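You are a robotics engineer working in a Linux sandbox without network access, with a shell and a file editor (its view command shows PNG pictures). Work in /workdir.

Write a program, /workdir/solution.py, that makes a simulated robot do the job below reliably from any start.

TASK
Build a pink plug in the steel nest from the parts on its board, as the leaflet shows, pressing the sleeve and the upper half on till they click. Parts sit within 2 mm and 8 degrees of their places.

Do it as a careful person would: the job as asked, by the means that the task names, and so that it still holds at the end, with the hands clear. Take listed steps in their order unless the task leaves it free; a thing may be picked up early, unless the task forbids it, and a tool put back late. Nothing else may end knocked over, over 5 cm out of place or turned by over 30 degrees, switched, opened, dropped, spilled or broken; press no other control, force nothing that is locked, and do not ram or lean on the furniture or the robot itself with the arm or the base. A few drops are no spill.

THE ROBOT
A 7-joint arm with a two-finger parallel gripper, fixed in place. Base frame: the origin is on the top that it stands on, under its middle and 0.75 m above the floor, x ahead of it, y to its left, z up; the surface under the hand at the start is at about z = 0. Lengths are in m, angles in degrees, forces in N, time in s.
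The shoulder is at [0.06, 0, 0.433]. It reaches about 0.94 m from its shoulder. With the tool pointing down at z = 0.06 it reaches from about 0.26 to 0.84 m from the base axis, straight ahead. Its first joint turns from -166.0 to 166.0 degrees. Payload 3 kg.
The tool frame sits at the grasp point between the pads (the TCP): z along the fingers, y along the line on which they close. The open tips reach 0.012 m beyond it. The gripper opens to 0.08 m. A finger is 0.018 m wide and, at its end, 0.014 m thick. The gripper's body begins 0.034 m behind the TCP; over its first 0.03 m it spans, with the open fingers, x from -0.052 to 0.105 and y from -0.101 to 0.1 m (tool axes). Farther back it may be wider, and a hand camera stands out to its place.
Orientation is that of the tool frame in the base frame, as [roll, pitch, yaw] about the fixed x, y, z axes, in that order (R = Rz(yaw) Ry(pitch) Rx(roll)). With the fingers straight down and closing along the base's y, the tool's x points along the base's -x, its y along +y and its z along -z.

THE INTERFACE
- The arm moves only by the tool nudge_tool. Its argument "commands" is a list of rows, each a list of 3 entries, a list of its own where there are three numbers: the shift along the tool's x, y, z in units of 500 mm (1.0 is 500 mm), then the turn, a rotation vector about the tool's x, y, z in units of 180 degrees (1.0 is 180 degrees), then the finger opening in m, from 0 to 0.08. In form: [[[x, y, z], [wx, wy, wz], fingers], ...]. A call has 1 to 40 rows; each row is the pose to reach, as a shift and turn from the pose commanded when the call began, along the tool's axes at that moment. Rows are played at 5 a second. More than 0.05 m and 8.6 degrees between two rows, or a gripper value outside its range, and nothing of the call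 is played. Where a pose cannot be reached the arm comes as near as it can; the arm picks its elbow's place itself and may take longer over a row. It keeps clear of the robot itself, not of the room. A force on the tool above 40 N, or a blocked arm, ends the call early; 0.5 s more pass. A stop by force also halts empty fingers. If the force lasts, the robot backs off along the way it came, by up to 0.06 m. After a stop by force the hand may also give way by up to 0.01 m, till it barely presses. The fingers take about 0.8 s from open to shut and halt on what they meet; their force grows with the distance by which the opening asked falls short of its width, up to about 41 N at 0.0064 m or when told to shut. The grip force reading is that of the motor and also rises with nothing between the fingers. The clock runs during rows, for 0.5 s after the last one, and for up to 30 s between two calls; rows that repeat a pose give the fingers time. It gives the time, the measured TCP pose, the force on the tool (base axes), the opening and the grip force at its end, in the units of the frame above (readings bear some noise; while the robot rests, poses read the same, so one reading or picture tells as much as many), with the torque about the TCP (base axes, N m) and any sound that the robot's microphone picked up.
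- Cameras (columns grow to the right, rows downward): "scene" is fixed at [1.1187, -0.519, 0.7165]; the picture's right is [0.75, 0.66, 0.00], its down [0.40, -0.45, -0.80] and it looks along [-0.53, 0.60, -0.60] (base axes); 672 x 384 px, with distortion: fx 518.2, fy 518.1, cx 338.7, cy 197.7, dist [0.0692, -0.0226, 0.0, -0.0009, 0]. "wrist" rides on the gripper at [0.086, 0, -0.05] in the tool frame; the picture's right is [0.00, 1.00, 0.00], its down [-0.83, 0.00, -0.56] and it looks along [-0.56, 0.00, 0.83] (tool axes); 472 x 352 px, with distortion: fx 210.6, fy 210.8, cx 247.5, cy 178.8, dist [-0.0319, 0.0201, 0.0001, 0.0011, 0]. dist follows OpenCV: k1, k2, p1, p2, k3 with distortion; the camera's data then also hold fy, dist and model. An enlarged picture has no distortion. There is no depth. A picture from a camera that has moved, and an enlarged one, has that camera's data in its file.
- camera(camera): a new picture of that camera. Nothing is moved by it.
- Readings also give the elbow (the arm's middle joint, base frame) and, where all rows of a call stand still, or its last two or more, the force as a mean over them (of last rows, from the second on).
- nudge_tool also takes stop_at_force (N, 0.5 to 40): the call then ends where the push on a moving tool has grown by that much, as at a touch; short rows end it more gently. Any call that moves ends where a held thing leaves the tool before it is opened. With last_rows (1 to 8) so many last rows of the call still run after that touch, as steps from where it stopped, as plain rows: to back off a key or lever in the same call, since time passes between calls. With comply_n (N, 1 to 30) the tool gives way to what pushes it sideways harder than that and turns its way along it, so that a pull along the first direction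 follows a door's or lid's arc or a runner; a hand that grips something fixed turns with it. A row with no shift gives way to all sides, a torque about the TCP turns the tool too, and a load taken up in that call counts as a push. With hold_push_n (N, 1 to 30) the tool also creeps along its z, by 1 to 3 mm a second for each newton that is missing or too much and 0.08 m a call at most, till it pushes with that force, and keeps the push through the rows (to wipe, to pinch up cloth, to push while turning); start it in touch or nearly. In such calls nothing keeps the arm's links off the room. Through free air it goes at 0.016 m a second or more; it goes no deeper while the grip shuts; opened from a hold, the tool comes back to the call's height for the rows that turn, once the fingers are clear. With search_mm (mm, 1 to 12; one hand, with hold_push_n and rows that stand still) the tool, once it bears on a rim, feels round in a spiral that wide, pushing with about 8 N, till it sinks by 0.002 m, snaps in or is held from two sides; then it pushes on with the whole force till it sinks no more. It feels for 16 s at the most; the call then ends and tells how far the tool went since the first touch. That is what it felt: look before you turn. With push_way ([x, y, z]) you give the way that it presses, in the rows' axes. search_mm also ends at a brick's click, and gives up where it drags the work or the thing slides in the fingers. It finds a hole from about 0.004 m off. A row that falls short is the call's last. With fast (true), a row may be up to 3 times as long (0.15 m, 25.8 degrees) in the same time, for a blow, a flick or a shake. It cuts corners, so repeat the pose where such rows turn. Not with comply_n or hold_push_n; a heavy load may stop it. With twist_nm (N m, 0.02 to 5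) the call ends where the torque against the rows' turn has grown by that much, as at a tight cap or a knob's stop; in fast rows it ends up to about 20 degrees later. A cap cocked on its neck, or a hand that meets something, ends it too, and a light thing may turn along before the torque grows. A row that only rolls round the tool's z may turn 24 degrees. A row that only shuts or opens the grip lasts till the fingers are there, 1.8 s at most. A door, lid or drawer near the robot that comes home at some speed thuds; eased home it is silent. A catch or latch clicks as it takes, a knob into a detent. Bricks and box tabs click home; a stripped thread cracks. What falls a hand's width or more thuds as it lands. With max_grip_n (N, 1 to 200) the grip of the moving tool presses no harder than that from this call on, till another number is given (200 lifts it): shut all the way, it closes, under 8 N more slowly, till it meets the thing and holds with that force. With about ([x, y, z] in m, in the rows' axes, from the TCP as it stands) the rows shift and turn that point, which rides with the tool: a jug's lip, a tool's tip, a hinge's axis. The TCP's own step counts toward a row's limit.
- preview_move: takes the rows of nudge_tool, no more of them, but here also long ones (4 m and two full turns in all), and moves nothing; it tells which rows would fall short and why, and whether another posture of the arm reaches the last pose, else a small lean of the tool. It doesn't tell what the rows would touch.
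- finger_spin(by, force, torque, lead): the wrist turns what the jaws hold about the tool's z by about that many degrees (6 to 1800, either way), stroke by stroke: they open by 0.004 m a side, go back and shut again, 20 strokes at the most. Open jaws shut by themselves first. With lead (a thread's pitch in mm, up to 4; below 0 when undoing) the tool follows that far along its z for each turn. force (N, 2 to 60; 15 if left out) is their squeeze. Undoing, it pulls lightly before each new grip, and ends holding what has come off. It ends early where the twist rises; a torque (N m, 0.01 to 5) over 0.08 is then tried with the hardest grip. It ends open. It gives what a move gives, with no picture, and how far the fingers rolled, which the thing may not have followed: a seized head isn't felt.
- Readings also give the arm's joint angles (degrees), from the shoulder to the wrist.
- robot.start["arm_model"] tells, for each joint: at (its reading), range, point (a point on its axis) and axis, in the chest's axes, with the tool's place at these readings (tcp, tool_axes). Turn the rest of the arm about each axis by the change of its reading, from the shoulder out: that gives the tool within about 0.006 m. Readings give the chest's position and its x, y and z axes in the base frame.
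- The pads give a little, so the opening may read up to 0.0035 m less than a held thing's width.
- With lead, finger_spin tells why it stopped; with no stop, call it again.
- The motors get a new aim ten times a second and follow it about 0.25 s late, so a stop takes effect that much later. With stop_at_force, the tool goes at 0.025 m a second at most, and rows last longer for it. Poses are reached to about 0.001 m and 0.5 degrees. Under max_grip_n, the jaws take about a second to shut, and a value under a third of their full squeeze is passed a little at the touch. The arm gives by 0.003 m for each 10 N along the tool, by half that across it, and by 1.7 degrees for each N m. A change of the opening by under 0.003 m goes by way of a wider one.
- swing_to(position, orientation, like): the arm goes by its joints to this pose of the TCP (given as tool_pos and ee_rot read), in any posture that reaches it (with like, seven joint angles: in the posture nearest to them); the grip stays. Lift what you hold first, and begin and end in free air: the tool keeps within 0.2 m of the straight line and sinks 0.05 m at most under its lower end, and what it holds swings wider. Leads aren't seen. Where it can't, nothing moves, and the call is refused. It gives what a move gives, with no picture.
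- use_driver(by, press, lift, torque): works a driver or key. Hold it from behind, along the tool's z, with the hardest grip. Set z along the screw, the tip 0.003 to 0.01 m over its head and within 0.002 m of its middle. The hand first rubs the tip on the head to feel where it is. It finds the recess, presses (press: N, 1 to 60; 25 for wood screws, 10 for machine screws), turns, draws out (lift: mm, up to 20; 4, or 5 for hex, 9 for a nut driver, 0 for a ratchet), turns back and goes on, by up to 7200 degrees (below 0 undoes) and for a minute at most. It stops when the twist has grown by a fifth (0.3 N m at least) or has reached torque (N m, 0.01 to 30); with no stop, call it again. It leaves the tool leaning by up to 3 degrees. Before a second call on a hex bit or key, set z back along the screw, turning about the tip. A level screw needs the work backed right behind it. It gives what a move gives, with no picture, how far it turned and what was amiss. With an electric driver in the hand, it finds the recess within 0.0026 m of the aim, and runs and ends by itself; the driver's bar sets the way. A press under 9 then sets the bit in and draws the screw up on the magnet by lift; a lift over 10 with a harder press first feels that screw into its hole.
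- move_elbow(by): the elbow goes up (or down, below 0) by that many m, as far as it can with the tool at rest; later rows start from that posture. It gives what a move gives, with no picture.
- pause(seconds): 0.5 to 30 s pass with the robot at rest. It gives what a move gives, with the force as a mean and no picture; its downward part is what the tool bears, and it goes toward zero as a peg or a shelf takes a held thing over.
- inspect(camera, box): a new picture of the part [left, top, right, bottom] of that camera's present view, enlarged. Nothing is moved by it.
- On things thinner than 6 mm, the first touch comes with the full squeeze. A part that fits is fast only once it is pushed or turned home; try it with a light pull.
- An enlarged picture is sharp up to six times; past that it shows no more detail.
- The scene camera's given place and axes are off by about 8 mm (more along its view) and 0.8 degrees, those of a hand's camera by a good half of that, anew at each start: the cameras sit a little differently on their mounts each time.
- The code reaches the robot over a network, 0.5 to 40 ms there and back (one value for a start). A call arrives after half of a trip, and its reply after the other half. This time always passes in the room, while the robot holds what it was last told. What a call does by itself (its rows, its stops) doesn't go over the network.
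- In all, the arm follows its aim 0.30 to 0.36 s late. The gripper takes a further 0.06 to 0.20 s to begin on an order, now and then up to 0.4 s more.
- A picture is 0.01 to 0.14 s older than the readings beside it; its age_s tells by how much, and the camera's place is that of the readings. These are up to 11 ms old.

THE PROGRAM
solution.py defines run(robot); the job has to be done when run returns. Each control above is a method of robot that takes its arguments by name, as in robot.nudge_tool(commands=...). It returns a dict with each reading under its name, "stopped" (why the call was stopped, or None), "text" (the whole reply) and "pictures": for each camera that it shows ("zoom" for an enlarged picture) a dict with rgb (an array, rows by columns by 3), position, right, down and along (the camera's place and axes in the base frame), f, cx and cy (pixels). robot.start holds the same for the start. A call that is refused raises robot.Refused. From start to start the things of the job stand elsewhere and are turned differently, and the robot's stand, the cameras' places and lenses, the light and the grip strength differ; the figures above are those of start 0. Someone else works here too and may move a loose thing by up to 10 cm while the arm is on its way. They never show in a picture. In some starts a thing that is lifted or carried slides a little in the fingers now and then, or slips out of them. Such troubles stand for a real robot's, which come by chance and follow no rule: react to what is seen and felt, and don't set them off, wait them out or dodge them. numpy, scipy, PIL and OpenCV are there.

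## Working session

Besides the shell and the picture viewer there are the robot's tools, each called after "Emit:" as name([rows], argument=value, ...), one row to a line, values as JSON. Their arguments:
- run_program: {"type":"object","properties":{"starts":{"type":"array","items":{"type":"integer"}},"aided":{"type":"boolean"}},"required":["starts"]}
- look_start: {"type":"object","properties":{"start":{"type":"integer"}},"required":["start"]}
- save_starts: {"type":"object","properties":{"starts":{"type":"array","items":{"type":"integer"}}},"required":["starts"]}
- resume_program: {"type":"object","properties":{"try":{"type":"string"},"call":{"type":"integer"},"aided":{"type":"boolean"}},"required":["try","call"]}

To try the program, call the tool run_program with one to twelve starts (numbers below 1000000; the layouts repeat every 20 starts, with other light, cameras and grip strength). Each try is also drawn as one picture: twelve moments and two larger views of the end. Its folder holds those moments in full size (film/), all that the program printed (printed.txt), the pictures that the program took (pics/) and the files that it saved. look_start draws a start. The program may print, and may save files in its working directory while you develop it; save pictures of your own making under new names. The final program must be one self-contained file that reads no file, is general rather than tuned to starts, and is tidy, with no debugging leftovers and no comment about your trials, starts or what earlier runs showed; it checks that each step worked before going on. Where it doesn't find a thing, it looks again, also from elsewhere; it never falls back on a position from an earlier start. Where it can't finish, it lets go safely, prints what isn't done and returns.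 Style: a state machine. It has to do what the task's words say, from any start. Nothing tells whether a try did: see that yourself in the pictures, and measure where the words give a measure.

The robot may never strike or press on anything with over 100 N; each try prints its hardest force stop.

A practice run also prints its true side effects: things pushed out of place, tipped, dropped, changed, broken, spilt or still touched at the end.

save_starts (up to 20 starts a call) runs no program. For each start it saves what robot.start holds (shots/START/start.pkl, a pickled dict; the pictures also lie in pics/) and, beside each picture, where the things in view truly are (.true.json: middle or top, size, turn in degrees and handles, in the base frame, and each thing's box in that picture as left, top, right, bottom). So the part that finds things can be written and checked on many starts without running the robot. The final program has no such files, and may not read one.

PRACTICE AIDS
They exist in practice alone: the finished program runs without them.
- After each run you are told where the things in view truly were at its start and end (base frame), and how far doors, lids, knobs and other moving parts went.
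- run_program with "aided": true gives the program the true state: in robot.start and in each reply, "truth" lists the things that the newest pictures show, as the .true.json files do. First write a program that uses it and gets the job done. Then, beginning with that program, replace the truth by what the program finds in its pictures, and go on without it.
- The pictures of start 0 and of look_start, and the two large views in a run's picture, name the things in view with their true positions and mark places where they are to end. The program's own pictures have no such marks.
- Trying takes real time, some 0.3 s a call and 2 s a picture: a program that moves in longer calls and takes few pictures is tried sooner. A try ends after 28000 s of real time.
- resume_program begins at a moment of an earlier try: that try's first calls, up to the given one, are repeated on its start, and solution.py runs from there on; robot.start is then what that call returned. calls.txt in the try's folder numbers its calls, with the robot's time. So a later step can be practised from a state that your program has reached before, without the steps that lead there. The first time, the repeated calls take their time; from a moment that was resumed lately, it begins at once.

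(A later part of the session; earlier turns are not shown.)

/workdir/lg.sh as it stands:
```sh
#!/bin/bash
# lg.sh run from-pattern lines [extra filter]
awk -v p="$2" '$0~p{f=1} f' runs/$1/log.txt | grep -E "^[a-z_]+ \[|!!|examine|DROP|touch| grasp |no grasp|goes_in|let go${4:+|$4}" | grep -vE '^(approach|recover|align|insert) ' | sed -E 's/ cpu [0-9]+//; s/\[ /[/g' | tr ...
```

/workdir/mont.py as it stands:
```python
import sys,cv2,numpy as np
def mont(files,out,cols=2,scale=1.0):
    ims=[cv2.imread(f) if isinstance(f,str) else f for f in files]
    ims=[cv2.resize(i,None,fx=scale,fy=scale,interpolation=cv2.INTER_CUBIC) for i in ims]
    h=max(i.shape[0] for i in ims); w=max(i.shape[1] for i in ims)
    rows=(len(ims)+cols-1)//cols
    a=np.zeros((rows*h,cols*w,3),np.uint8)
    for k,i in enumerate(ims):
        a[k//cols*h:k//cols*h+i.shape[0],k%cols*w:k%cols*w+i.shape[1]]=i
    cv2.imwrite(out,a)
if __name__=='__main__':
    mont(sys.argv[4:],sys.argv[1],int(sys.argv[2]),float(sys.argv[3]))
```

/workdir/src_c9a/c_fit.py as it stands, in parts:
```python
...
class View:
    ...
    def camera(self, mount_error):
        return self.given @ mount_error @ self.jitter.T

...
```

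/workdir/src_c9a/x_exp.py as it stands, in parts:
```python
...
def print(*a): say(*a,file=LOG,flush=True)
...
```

```bash
cd /workdir; W=200 ./lg.sh 048_start205 'DROP sleeve' 150 'held|snap|pop' | uniq | head -75
```

```text
DROP sleeve 0.54 0 [53. 4. 72.]
carry [sleeve] call 174 t 227.4 [14 32 -2 140 12 8 -1]
!! sleeve, carry: the fingers do not hold it
search [sleeve] call 177 t 230.0 [14 31 -3 141 12 8 0]
 examine [99. -6. 3.] -> [99.02 -7.75 5.03 -1.84 -4.54 -32.16] tilt 5 476 0.93
review [sleeve] call 192 t 240.9 [20 36 -4 128 10 16 6]
grasp [sleeve] call 201 t 250.9 [16 32 0 148 13 -1 3]
 grasp 22.8 axis [0. 1. 0.] 23.0 direct False open 28.0 [95.07 -5.17 13.73 -1.84 -4.54 -32.16]
!! sleeve, grasp: a finger met something
search [sleeve] call 209 t 263.5 [22 39 -9 132 23 6 24]
 examine [100. -6. 3.] -> [99.35 -7.87 4.67 23.27 82.03 -26.37] tilt 84 446 0.9
review [sleeve] call 224 t 275.0 [20 36 -5 128 11 17 6]
grasp [sleeve] call 233 t 284.9 [15 32 1 148 14 -1 2]
 no grasp
drag [sleeve] call 233 t 284.9 [15 32 1 148 14 -1 2]
 touch [99.35 -7.86 21.82 -0.04 0. 0. ] at [99.15 -7.57 21.8 -0.24 0.2 0.01] [0.1 -0.3 0.6]
search [sleeve] call 243 t 306.0 [14 37 -3 134 10 10 1]
 examine [93. 0. 3.] -> [91.64 -2.56 5.29 29.23 87.97 -28.9 ] tilt 91 451 0.92
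review [sleeve] call 258 t 316.9 [21 35 -5 129 10 15 7]
grasp [sleeve] call 267 t 326.9 [15 33 1 148 12 -1 3]
 grasp 2.8 axis [0. 1. 0.] 23.0 direct True open 33.0 [91.68 -2.51 19.34 -0.25 0.06 -37. ]
carry [sleeve] call 277 t 344.1 [21 37 -9 132 23 13 27]
 held 66 [0.27 0.01 0.14 0.93 0.35 0.55] 0.92 bite -1.69 gap 22.5 vs seat 
 held 68 [0.01 -0. 0.03 0.15 0.56 0.2 ] 0.97 bite -1.69 gap 22.5 vs seat [0.11 0.3 7.34 -0.01 0.51 0.28]
 held 70 [0. 0.01 0. 0.09 0.39 0.18] 0.96 bite -1.71 gap 22.5 vs seat [0.47 0.24 6.4 0.32 0.25 0. ]
 held 72 [0. -0.01 -0.02 0.11 0.27 0.2 ] 0.96 bite -1.75 gap 22.5 vs seat [-0.4 -0.24 7.02 -0.22 0.27 0.24]
 held 74 [-0.02 0.01 0.03 0.05 0.24 -0.02] 0.95 bite -1.73 gap 22.5 vs seat [-0.03 -0.2 7.67 0.28 0.3 -0.18]
 goes_in False h -0.62 pred 0.0 0.0 [-0.2 0.12 -0.62 0.38 0.32 -0.08] [-0.39 -0.46 2.52] False
 goes_in False h -0.94 pred 0.0 0.0 [0.09 0.32 -0.94 0.34 4.52 -0.09] [-0.39 -0.11 2.55] False
 goes_in False h -0.03 pred 0.0 0.0 [0.07 0.08 -0.03 0.22 -3.78 -0.09] [-0.21 -0.09 2.69] False
 goes_in False h -0.52 pred 0.0 0.0 [0. -0.55 -0.52 0.48 0.32 0.02] [-0.2 -0.42 3.06] False
 goes_in False h 0.98 pred 0.0 0.0 [-0.11 0.84 0.98 0.48 0.32 -0.08] [-0.1 -0.28 2.58] False
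 goes_in False h -0.3 pred 0.0 0.0 [-0.09 0.16 -0.3 0.49 8.22 -0.09] [-0.6 -0.2 2.5] False
 goes_in False h 1.32 pred 0.0 0.0 [-0.64 0.43 1.32 0.47 -7.58 -0.05] [0.7 1.3 2.8] False
!! sleeve, insert: it does not go in
carry [sleeve] call 336 t 424.1 [ 9 34 1 154 11 -19 0]
 held 76 [-0.04 -0.01 0.01 0.3 0.5 -0.04] 0.94 bite -1.78 gap 22.5 vs seat 
 held 78 [-0.04 0.02 0.03 -0.01 0.19 0.03] 0.96 bite -1.75 gap 22.5 vs seat [-0.33 0.45 7.43 0.06 -0.02 0.14]
 held 80 [-0.03 0. 0.01 0.02 0.13 0.2 ] 0.93 bite -1.75 gap 22.5 vs seat [-0.03 -0.58 7.46 0.07 0.12 -0.12]
 held 82 [-0.02 0. 0.02 0.07 0.03 0.06] 0.95 bite -1.74 gap 22.5 vs seat [-0.17 -0.05 6.88 0.16 0.16 -0.06]
 goes_in False h -0.03 pred 0.0 0.0 [-0.16 -0.08 -0.03 0.17 0.18 0.05] [-0.56 -0.34 3.18] False
 goes_in False h -0.56 pred 0.0 0.0 [0.02 -0.18 -0.56 0.14 4.08 -0.05] [-0.61 -0.26 2.6 ] False
 goes_in False h 0.57 pred 0.0 0.0 [0.01 -0.16 0.57 0.3 -3.93 -0.03] [-1.24 0.14 2.57] False
 goes_in False h -0.13 pred 0.0 0.0 [-0.65 -0.94 -0.13 0.37 0.17 -0.03] [0.63 -0.92 2.49] False
 goes_in False h 0.87 pred 0.0 0.0 [0.24 0.87 0.88 0.37 0.17 -0.03] [-0.12 0.06 2.42] False
 goes_in False h -0.22 pred 0.0 0.0 [-0.23 -0.06 -0.22 0.2 8.08 0.06] [-0.68 -0.43 2.13] False
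 goes_in False h 1.23 pred 0.0 0.0 [-0.5 0.14 1.22 0.33 -7.73 -0.01] [-0.1 -0.6 1.6] False
!! sleeve, insert: it does not go in
set_down [sleeve] call 389 t 496.9 [10 35 0 154 12 -20 0]
 let go at [115.29 33.87 14.86 0.19 0.31 -0.05] vs seat [114.43 65.29 -14.6 0.37 0.17 0.47] [-0.68 0.81 2.32] False
search [sleeve] call 397 t 509.0 [22 40 -8 128 14 9 3]
 examine [116. 35. 14.] -> [115.43 33.82 14.78 0.05 2.03 -0.71] tilt 2 441 0.92
review [sleeve] call 412 t 519.9 [26 37 -7 125 13 18 8]
grasp [sleeve] call 421 t 529.8 [15 33 1 148 16 -1 0]
 grasp 0.6 axis [0. 1. 0.] 23.0 direct True open 33.0 [115.43 33.81 28.83 0.04 0. -0.71]
carry [sleeve] call 433 t 548.8 [17 39 -4 126 12 15 2]
 held 92 [-0.14 -0.06 0.22 0.37 -0.13 -0.11] 0.95 bite -1.65 gap 22.4 vs seat 
 held 94 [0. 0.03 -0. 0.16 -0.05 0.21] 0.93 bite -1.69 gap 22.4 vs seat [-0.18 -0.12 7.34 0.1 -0.41 0.27]
 goes_in False h -0.57 pred 0.0 0.0 [0.28 0.62 -0.56 0.11 -0.45 0.23] [0.29 0.05 2.94] False
 goes_in False h 0.82 pred 0.0 0.0 [0.78 0.71 0.82 0.08 3.25 0.23] [-0.07 -0.05 2.3 ] False
 goes_in False h -0.39 pred 0.0 0.0 [0.09 0.61 -0.39 0.03 -4.25 0.23] [-0.38 -0.36 2.39] False
 goes_in False h -0.96 pred 0.0 0.0 [0.87 0.09 -0.96 0.41 -0.84 0.24] [-0.32 0.35 2.24] False
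 goes_in False h 0.73 pred 0.0 0.0 [0.6 1.62 0.73 0.1 -0.15 0.23] [-0.33 0.01 2.33] False
 goes_in False h 0.87 pred 0.0 0.0 [0.64 1.02 0.87 0.15 7.55 0.22] [-0.1 -0.2 1.8] False
 goes_in False h 0.47 pred 0.0 0.0 [0.22 0.54 0.47 0.16 -8.55 0.13] [-0.06 -0.71 4.17] False
!! sleeve, insert: it does not go in
carry [sleeve] call 465 t 595.1 [ 5 34 4 153 13 -17 -5]
 held 96 [0.01 0.04 0.14 0.81 -0.04 0.29] 0.91 bite -1.71 gap 22.3 vs seat 
 held 98 [-0.03 0.01 0.05 0.27 -0.26 -0.02] 0.94 bite -1.72 gap 22.3 vs seat [-0.51 -0.35 7.29 0.21 -0.28 -0.22]
 held 100 [-0.01 0.03 0.03 0.18 -0.15 0.25] 0.94 bite -1.73 gap 22.3 vs seat [0.26 -0.07 7.08 0.4 -0.42 0.1 ]
 goes_in False h -0.52 pred 0.0 0.0 [0.79 0.51 -0.52 0.47 -0.41 0.2 ] [-0.61 -0.64 2.68] False
 goes_in False h -0.62 pred 0.0 0.0 [1.04 0.23 -0.62 0.58 3.59 0.18] [-0.2 -0.32 2.57] False
 goes_in False h 1.15 pred 0.0 0.0 [0.72 0.83 1.15 0.56 -4.31 0.22] [-0.08 0.26 2.74] False
 goes_in False h -0.52 pred 0.0 0.0 [0.84 -0.32 -0.51 0.37 -0.61 0.2 ] [-0.61 -0.23 3.09] False
 goes_in False h 1.18 pred 0.0 0.0 [0.62 1.03 1.18 0.57 -0.11 0.2 ] [-0.6 0.9 2. ] False
```

```bash
cd /workdir && awk '/^approach \[lower/{f=1} f' runs/048_start211/log.txt | sed -E 's/ cpu [0-9]+//' | tr -s ' ' | cut -c1-220 | uniq | head -50
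```

```text
approach [lower half] call 18 t 19.4 [-43 24 -7 164 -20 -8 -74]
 preview row 2, 3, 4, 5, 6, 7 (row 2: the arm would meet the robot's body; short by 0.029 m and 2.0 degrees; another po
 preview row 4, 5, 6, 7, 8, 9, 10 (row 4: the arm would meet the robot's body; short by 0.013 m and 20.0 degrees; anoth
 preview row 7 (row 7: the arm would meet the robot's body; short by 0.008 m and 2.0 degrees; another posture of the ar
 grasp 6.4 axis [0. 1. 0.] 42.7 direct True open 52.7 [-112.69 -26.4 27.01 -15.72 -0. -179.31]
 SHORT call 23 row 12 (row 12: the arm would meet the robot's body; short by 0.004 m and 3.0 degrees) [0.1925, -0.1891, 0.0693] [-34.2, 35.4, -25.8, 172.0, -32.5, -28.4, -143.9]
 call 24 26.2 F [0.6, 0.5, 1.1] z 0.0692 gap 0.0526 None stopped in row 2: the arm was blocked (arm near the robot's 
 call 25 27.5 F [0.2, 1.1, 0.0] z 0.0686 gap 0.0526 None stopped in row 3: the arm was blocked (arm near the robot's 
 SHORT call 25 row 3 (row 3: the arm would meet the robot's body; short by 0.004 m and 3.0 degrees) [0.1899, -0.1879, 0.0686] [-38.7, 34.4, -20.8, 173.0, -25.9, -27.9, -152.9]
 SHORT call 26 row 2 (row 2: the arm would meet the robot's body; short by 0.007 m and 5.0 degrees) [0.1863, -0.1861, 0.0682] [-38.2, 35.2, -21.8, 173.2, -26.8, -29.0, -155.1]
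!! lower half, approach: the arm fell short
recover [lower half] call 26 t 28.6 [ -38 35 -22 173 -27 -29 -155]
 SHORT call 27 row 2 (row 2: the arm would meet the robot's body; short by 0.003 m and 0.0 degrees) [0.1861, -0.1865, 0.0723] [-38.1, 33.9, -22.2, 173.7, -27.1, -28.1, -155.2]
 SHORT call 28 row 1 (row 1: the arm would meet the robot's body; short by 0.004 m and 0.0 degrees) [0.1862, -0.1866, 0.0723] [-38.1, 33.9, -22.2, 173.7, -27.1, -28.1, -155.2]
 SHORT call 29 row 1 (row 1: the arm would meet the robot's body; short by 0.004 m and 0.0 degrees) [0.1862, -0.1866, 0.0723] [-38.1, 33.9, -22.2, 173.7, -27.1, -28.1, -155.2]
 SHORT call 30 row 1 (row 1: the arm would meet the robot's body; short by 0.004 m and 0.0 degrees) [0.1862, -0.1866, 0.0723] [-38.1, 33.9, -22.2, 173.7, -27.1, -28.1, -155.2]
 SHORT call 31 row 1 (row 1: the arm would meet the robot's body; short by 0.004 m and 0.0 degrees) [0.1862, -0.1866, 0.0723] [-38.1, 33.9, -22.2, 173.7, -27.1, -28.1, -155.2]
 SHORT call 32 row 1 (row 1: the arm would meet the robot's body; short by 0.004 m and 0.0 degrees) [0.1862, -0.1866, 0.0723] [-38.1, 33.9, -22.2, 173.7, -27.1, -28.1, -155.2]
 ELBOW [ -38. 34. -22. 174. -27. -28. -155.] [ -38. 34. -22. 174. -27. -28. -155.] [0. 0. 0.]
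approach [lower half] call 34 t 36.5 [ -38 34 -22 174 -27 -28 -155]
 preview row 3, 4, 5, 6, 7, 8, 9 (row 3: the arm would meet the robot's body; short by 0.021 m and 78.0 degrees; anothe
 preview row 3, 4, 5, 6, 7, 8, 9, 10 (row 3: the arm would meet the robot's body; short by 0.01 m and 128.0 degrees; an
 preview row 3, 4, 5, 6, 7, 8, 9, 10, 11 (row 3: the arm would meet the robot's body; short by 0.009 m and 83.0 degrees
 preview row 3 (row 3: the arm would meet the robot's body; short by 0.019 m and 12.0 degrees; another posture of the a
 preview row 3, 4, 5, 6, 7, 8, 9 (row 3: the arm would meet the robot's body; short by 0.009 m and 83.0 degrees; anothe
 preview row 3, 4, 5, 6, 7 (row 3: the arm would meet the robot's body; short by 0.02 m and 78.0 degrees; no clear post
 preview row 3, 4, 5, 6, 7, 8 (row 3: the arm would meet the robot's body; short by 0.01 m and 128.0 degrees; no clear 
 preview row 3, 4, 5, 6, 7 (row 3: the arm would meet the robot's body; short by 0.02 m and 78.0 degrees; no clear post
 preview row 3, 4, 5, 6, 7, 8 (row 3: the arm would meet the robot's body; short by 0.009 m and 128.0 degrees; no clear
 preview row 3, 4, 5, 6, 7, 8 (row 3: the arm would meet the robot's body; short by 0.009 m and 83.0 degrees; another p
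 preview row 3, 4, 5, 6, 7, 8 (row 3: the arm would meet the robot's body; short by 0.01 m and 127.0 degrees; no clear 
 preview row 3, 4, 5, 6, 7, 8 (row 3: the arm would meet the robot's body; short by 0.008 m and 83.0 degrees; another p
 preview row 3, 4, 5, 6, 7, 8, 9 (row 3: the arm would meet the robot's body; short by 0.021 m and 78.0 degrees; anothe
 preview row 3, 4, 5, 6, 7, 8, 9, 10 (row 3: the arm would meet the robot's body; short by 0.01 m and 128.0 degrees; an
 preview row 3, 4, 5, 6, 7, 8, 9, 10, 11 (row 3: the arm would meet the robot's body; short by 0.009 m and 83.0 degrees
 preview row 3 (row 3: the arm would meet the robot's body; short by 0.019 m and 12.0 degrees; another posture of the a
 preview row 3, 4, 5, 6, 7, 8, 9, 10, 11 (row 3: the arm would meet the robot's body; short by 0.009 m and 83.0 degrees
 preview row 3, 4, 5, 6, 7 (row 3: the arm would meet the robot's body; short by 0.02 m and 78.0 degrees; no clear post
 preview row 3, 4, 5, 6, 7, 8 (row 3: the arm would meet the robot's body; short by 0.01 m and 128.0 degrees; no clear 
 preview row 3, 4, 5, 6, 7 (row 3: the arm would meet the robot's body; short by 0.02 m and 78.0 degrees; no clear post
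 preview row 3, 4, 5, 6, 7, 8 (row 3: the arm would meet the robot's body; short by 0.009 m and 128.0 degrees; no clear
 preview row 3, 4, 5, 6, 7, 8 (row 3: the arm would meet the robot's body; short by 0.009 m and 83.0 degrees; another p
 preview row 3, 4, 5, 6, 7, 8 (row 3: the arm would meet the robot's body; short by 0.01 m and 127.0 degrees; no clear 
 preview row 3, 4, 5, 6, 7, 8 (row 3: the arm would meet the robot's body; short by 0.008 m and 83.0 degrees; another p
 preview row 3, 4, 5, 6, 7, 8, 9 (row 3: the arm would meet the robot's body; short by 0.021 m and 78.0 degrees; anothe
 preview row 3, 4, 5, 6, 7, 8, 9, 10 (row 3: the arm would meet the robot's body; short by 0.01 m and 128.0 degrees; an
 preview row 3, 4, 5, 6, 7, 8, 9, 10, 11 (row 3: the arm would meet the robot's body; short by 0.009 m and 83.0 degrees
 preview row 3 (row 3: the arm would meet the robot's body; short by 0.019 m and 12.0 degrees; another posture of the a
 preview row 3, 4, 5, 6, 7, 8, 9, 10, 11 (row 3: the arm would meet the robot's body; short by 0.009 m and 83.0 degrees
 preview row 3, 4, 5, 6, 7 (row 3: the arm would meet the robot's body; short by 0.02 m and 78.0 degrees; no clear post
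```

```bash
cd /workdir && ls runs/048_start205 | grep -v '^o[0-9]' ; ls runs/048_start205/film | head -20; for d in runs/04[2-8]_start*; do awk -v d=$d '/^insert \[sleeve/{f=1} /^(check|recover)/{f=0} f&&/goes_in/{print d,$0}' $d/log.txt | tr -s ' ' | sed 's/pred 0.0 0.0//; s/runs.//' ; done | grep -v start205 | cut -c1-150; grep -c "DROP sleeve" runs/04[2-8]_start*/log.txt | grep -v ':0'
```

```text
calls.txt
film
film.png
log.txt
pics
printed.txt
solution.py
00_0s.png
01_36s.png
02_100s.png
03_142s.png
04_197s.png
05_273s.png
06_381s.png
07_524s.png
08_718s.png
09_838s.png
10_978s.png
11_1108s.png
042_start41 goes_in True h 0.24  [-0.42 -0.41 0.24 -0.08 -0.08 0.02] [ 0.2 -0.9 1.5] True
042_start44 goes_in True h 0.65  [-0. 0.11 0.65 0.23 0.12 0.08] [-0.7 0.2 -1.3] True
042_start48 goes_in True h 0.6  [-0.12 -0.39 0.6 -0.34 0.12 -0.11] [-0.4 0.1 0.1] True
042_start51 goes_in True h 0.33  [-0.37 0.01 0.33 0.32 0.04 -0.12] [-1.3 0.2 1. ] True
042_start52 goes_in True h 0.61  [ 0.12 -0.11 0.61 0.35 -0.39 0.13] [-0.9 0.3 2.1] True
042_start62 goes_in True h 0.46  [-0.12 0.23 0.46 -0.08 0.02 -0.37] [-0.4 -0.9 0.7] True
042_start70 goes_in True h 0.39  [ 0.38 -0.56 0.39 -0.15 -0.14 0.05] [-2.1 -0.1 -0.3] True
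042_start71 goes_in True h 0.21  [ 0.06 -0.68 0.21 -0.05 0.1 -0.05] [ 0.2 -0.4 1. ] True
044_start52 goes_in True h 0.34  [ 0.45 0.22 0.34 0.29 0.07 -0.12] [ 0.8 -0.5 1.4] True
044_start63 goes_in True h 0.14  [ 0.04 -0.4 0.14 -0. 0.05 0.04] [ 0.2 -0.8 0.8] True
044_start71 goes_in True h 0.24  [-0.37 -0.54 0.24 0.2 0.16 0.33] [ 0.1 -1.1 -0.1] True
045_start53 goes_in True h 0.29 pred 0.32 0.32 [-0.32 -0.64 0.29 0.44 -0. -0.01] [ 0. -1.2 1.2] True
045_start54 goes_in True h 0.27  [-0.15 -0.08 0.27 0.24 0.14 -0.11] [-0.2 -0.7 0.3] True
045_start58 goes_in True h 0.06  [ 0.25 -0.19 0.06 0.45 -0.14 0.19] [-0.6 0.8 0.2] True
046_start56 goes_in True h -0.06  [-0.04 -0.6 -0.06 0.05 -0.11 0.36] [-0.26 -1.34 3.2 ] True
046_start57 goes_in True h 0.06  [-0.22 -0.53 0.07 0.08 0.07 -0.12] [-0.45 0.03 2.65] True
046_start59 goes_in True h -0.03  [ 0.31 -0.28 -0.03 0.13 -0.24 -0.11] [ 0.7 -1.9 0.8] True
046_start60 goes_in True h 0.3  [-0.36 -0.22 0.3 0.3 -0.24 -0.18] [-0.3 0.4 0.1] True
046_start61 goes_in True h 0.17  [-0.42 0.29 0.17 0.43 0.01 0.04] [ 0. -0.6 0.8] True
047_start55 goes_in True h -0.2  [-0.38 -0.1 -0.2 0.05 0.16 0.09] [-0.08 -0.89 3.34] True
048_start202 goes_in True h 0.1  [-0.22 -0.16 0.1 -0.48 -0.35 -0.45] [-1.2 -0.3 0.3] True
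048_start203 goes_in True h -0.02  [ 0.11 -0.12 -0.02 0.2 0.21 0.65] [ 0.7 -0.5 1.6] True
048_start211 goes_in True h 0.39  [-0.03 -0.2 0.39 0.69 0.1 0.36] [0.5 0.1 0.7] True
048_start212 goes_in True h 0.07  [-0.03 -0.11 0.07 -0.31 -0.13 0.12] [ 0.12 -0.04 2.3 ] True
048_start213 goes_in True h -0.02  [-0.01 -0.39 -0.02 0.23 0.13 0.01] [ 0.3 -0.5 0.6] True
runs/045_start58/log.txt:1
runs/046_start56/log.txt:1
runs/046_start59/log.txt:1
runs/046_start60/log.txt:1
runs/048_start203/log.txt:1
runs/048_start205/log.txt:1
runs/048_start213/log.txt:1awk: fatal: cannot open file `runs/043_start71/log.txt' for reading: No such file or directory
```

```bash
cd /workdir && ls runs/048_start205/o07[2-9]* && python3 mont.py m_a.png 2 0.9 runs/048_start205/o074* runs/048_start205/o075* runs/048_start205/o094* runs/048_start205/o095*
```

```text
runs/048_start205/o072_held.jpg
runs/048_start205/o073_low.jpg
runs/048_start205/o074_held.jpg
runs/048_start205/o075_low.jpg
runs/048_start205/o076_held.jpg
runs/048_start205/o077_low.jpg
runs/048_start205/o078_held.jpg
runs/048_start205/o079_low.jpg
```

View /workdir/m_a.png

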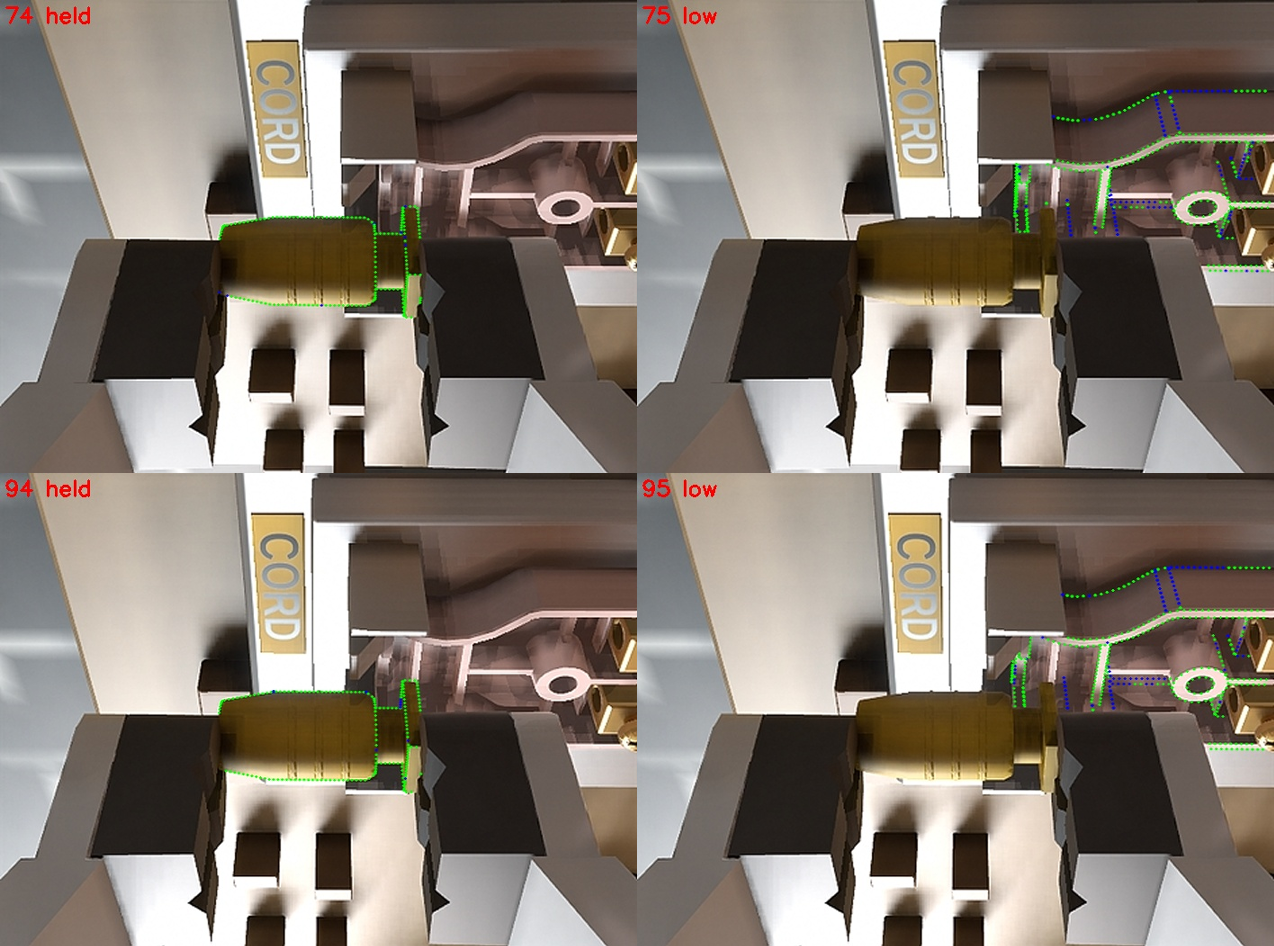

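```bash
cd /workdir && cat > solution.py <<'E'
def run(robot):
    r=robot.camera(camera='wrist')
    for t in r['truth']:
        if t['name'] in ('cord sleeve','terminal pin','lower plug half'): print(t)
E
awk '$2>=343 && $2<=360' runs/048_start205/calls.txt; grep -E "^(carry|align) .sleeve" runs/048_start203/log.txt runs/048_start213/log.txt runs/048_start202/log.txt runs/046_start59/log.txt runs/046_start56/log.txt
```

```text
277 344.1 s nudge_tool
278 344.1 s inspect
279 344.3 s preview_move
280 347.1 s nudge_tool
281 347.1 s inspect
282 348.7 s nudge_tool
283 348.7 s inspect
284 350.1 s nudge_tool
285 351.5 s nudge_tool
286 351.5 s inspect
287 352.9 s nudge_tool
288 354.4 s nudge_tool
289 355.8 s nudge_tool
290 357.2 s nudge_tool
291 358.6 s nudge_tool
292 358.6 s inspect
293 360.0 s nudge_tool
runs/048_start203/log.txt:carry [sleeve] call 448 t 750.1 cpu 301 [-30  33  -5 138  16   9  -6]
runs/048_start203/log.txt:carry [sleeve] call 485 t 789.1 cpu 307 [-33  35  -3 138  17   7  -7]
runs/048_start203/log.txt:align [sleeve] call 489 t 791.3 cpu 307 [-46  30   4 155  17  -5 -13]
runs/048_start213/log.txt:carry [sleeve] call 125 t 155.0 cpu 9 [  4  30  -1 148  13   2 -10]
runs/048_start213/log.txt:carry [sleeve] call 153 t 193.3 cpu 15 [ 12  32 -13 142 -56  11 -34]
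runs/048_start213/log.txt:carry [sleeve] call 198 t 249.4 cpu 22 [  5  35  -2 136   6   9  -2]
runs/048_start213/log.txt:align [sleeve] call 202 t 251.5 cpu 22 [  0  31   0 150   6  -1  -6]
runs/048_start202/log.txt:carry [sleeve] call 205 t 239.1 cpu 24 [ 12  35  -3 138  13   8  -3]
runs/048_start202/log.txt:carry [sleeve] call 276 t 318.4 cpu 36 [  -9   34    4  143  -46    2 -140]
runs/048_start202/log.txt:carry [sleeve] call 320 t 375.5 cpu 43 [ 14  30  -5 156 -18  -6 -62]
runs/048_start202/log.txt:align [sleeve] call 324 t 379.8 cpu 44 [ -10   31   -5  150  -67   -3 -127]
runs/046_start59/log.txt:carry [sleeve] call 184 t 218.7 cpu 16 [  2  30   0 146   4   4  -3]
runs/046_start59/log.txt:carry [sleeve] call 213 t 253.7 cpu 21 [  3  32  -2 138   5  19  -3]
runs/046_start59/log.txt:align [sleeve] call 217 t 255.5 cpu 21 [  2  31  -3 144   4  16  -4]
runs/046_start56/log.txt:carry [sleeve] call 264 t 317.4 cpu 30 [  9  29   0 150  17   1  -8]
runs/046_start56/log.txt:carry [sleeve] call 359 t 422.9 cpu 45 [-16  30  -4 155 -26  -4 -57]
runs/046_start56/log.txt:align [sleeve] call 363 t 426.4 cpu 45 [  7  31   1 149  11   0  -4]
```

```bash
cd /workdir && ls && cat solution.py && wc -l src/*.py && cat build.sh
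```

```text
HP.pkl
__pycache__
build.sh
cal0.py
cases
d003.npy
dev.py
ed.py
fit5.pkl
ims.pkl
lg.sh
lib0.py
m003.npy
m004.npy
m005.npy
m_a.png
m_scene0.png
m_scene1.png
mkcases.py
mont.py
ortho.py
pics
pm.py
runs
shapefit.py
shots
solution.py
src
src_c4
src_c5
src_c6
src_c8
src_c9a
start0
summ.py
t1.py
t10.py
t11.py
t12.py
t13.py
t14.py
t15.py
t16.py
t17.py
t18.py
t19.py
t2.py
t20.py
t21.py
t22.py
t23.py
t24.py
t25.py
t26.py
t27.py
t28.py
t3.py
t30.py
t31.py
t32.py
t33.py
t34.py
t35.py
t36.py
t4.py
t5.py
t6.py
t7.py
t8.py
t9.py
tid.py
tri.py
v.png
v2.png
v3.png
v4.png
def run(robot):
    r=robot.camera(camera='wrist')
    for t in r['truth']:
        if t['name'] in ('cord sleeve','terminal pin','lower plug half'): print(t)
   149 src/a_geom.py
   113 src/b_models.py
   319 src/c_fit.py
   202 src/d_arm.py
   285 src/e_plan.py
   595 src/f_job.py
    90 src/old_d_arm.py
    13 src/x_board.py
    49 src/x_drop.py
     7 src/x_elbow.py
   189 src/x_exp.py
     6 src/x_look.py
     2 src/x_off.py
    43 src/x_probe.py
    17 src/x_reach.py
     7 src/x_resume.py
    17 src/x_short.py
    37 src/x_sleeve.py
    18 src/x_slip.py
    30 src/x_small.py
    13 src/x_stuck.py
   181 src/x_under.py
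    75 src/z_debug.py
  2457 total
#!/bin/bash
cd /workdir; out=solution.py; : > $out
for f in "$@"; do cat src/$f.py >> $out; echo >> $out; done
python3 -m py_compile $out
```

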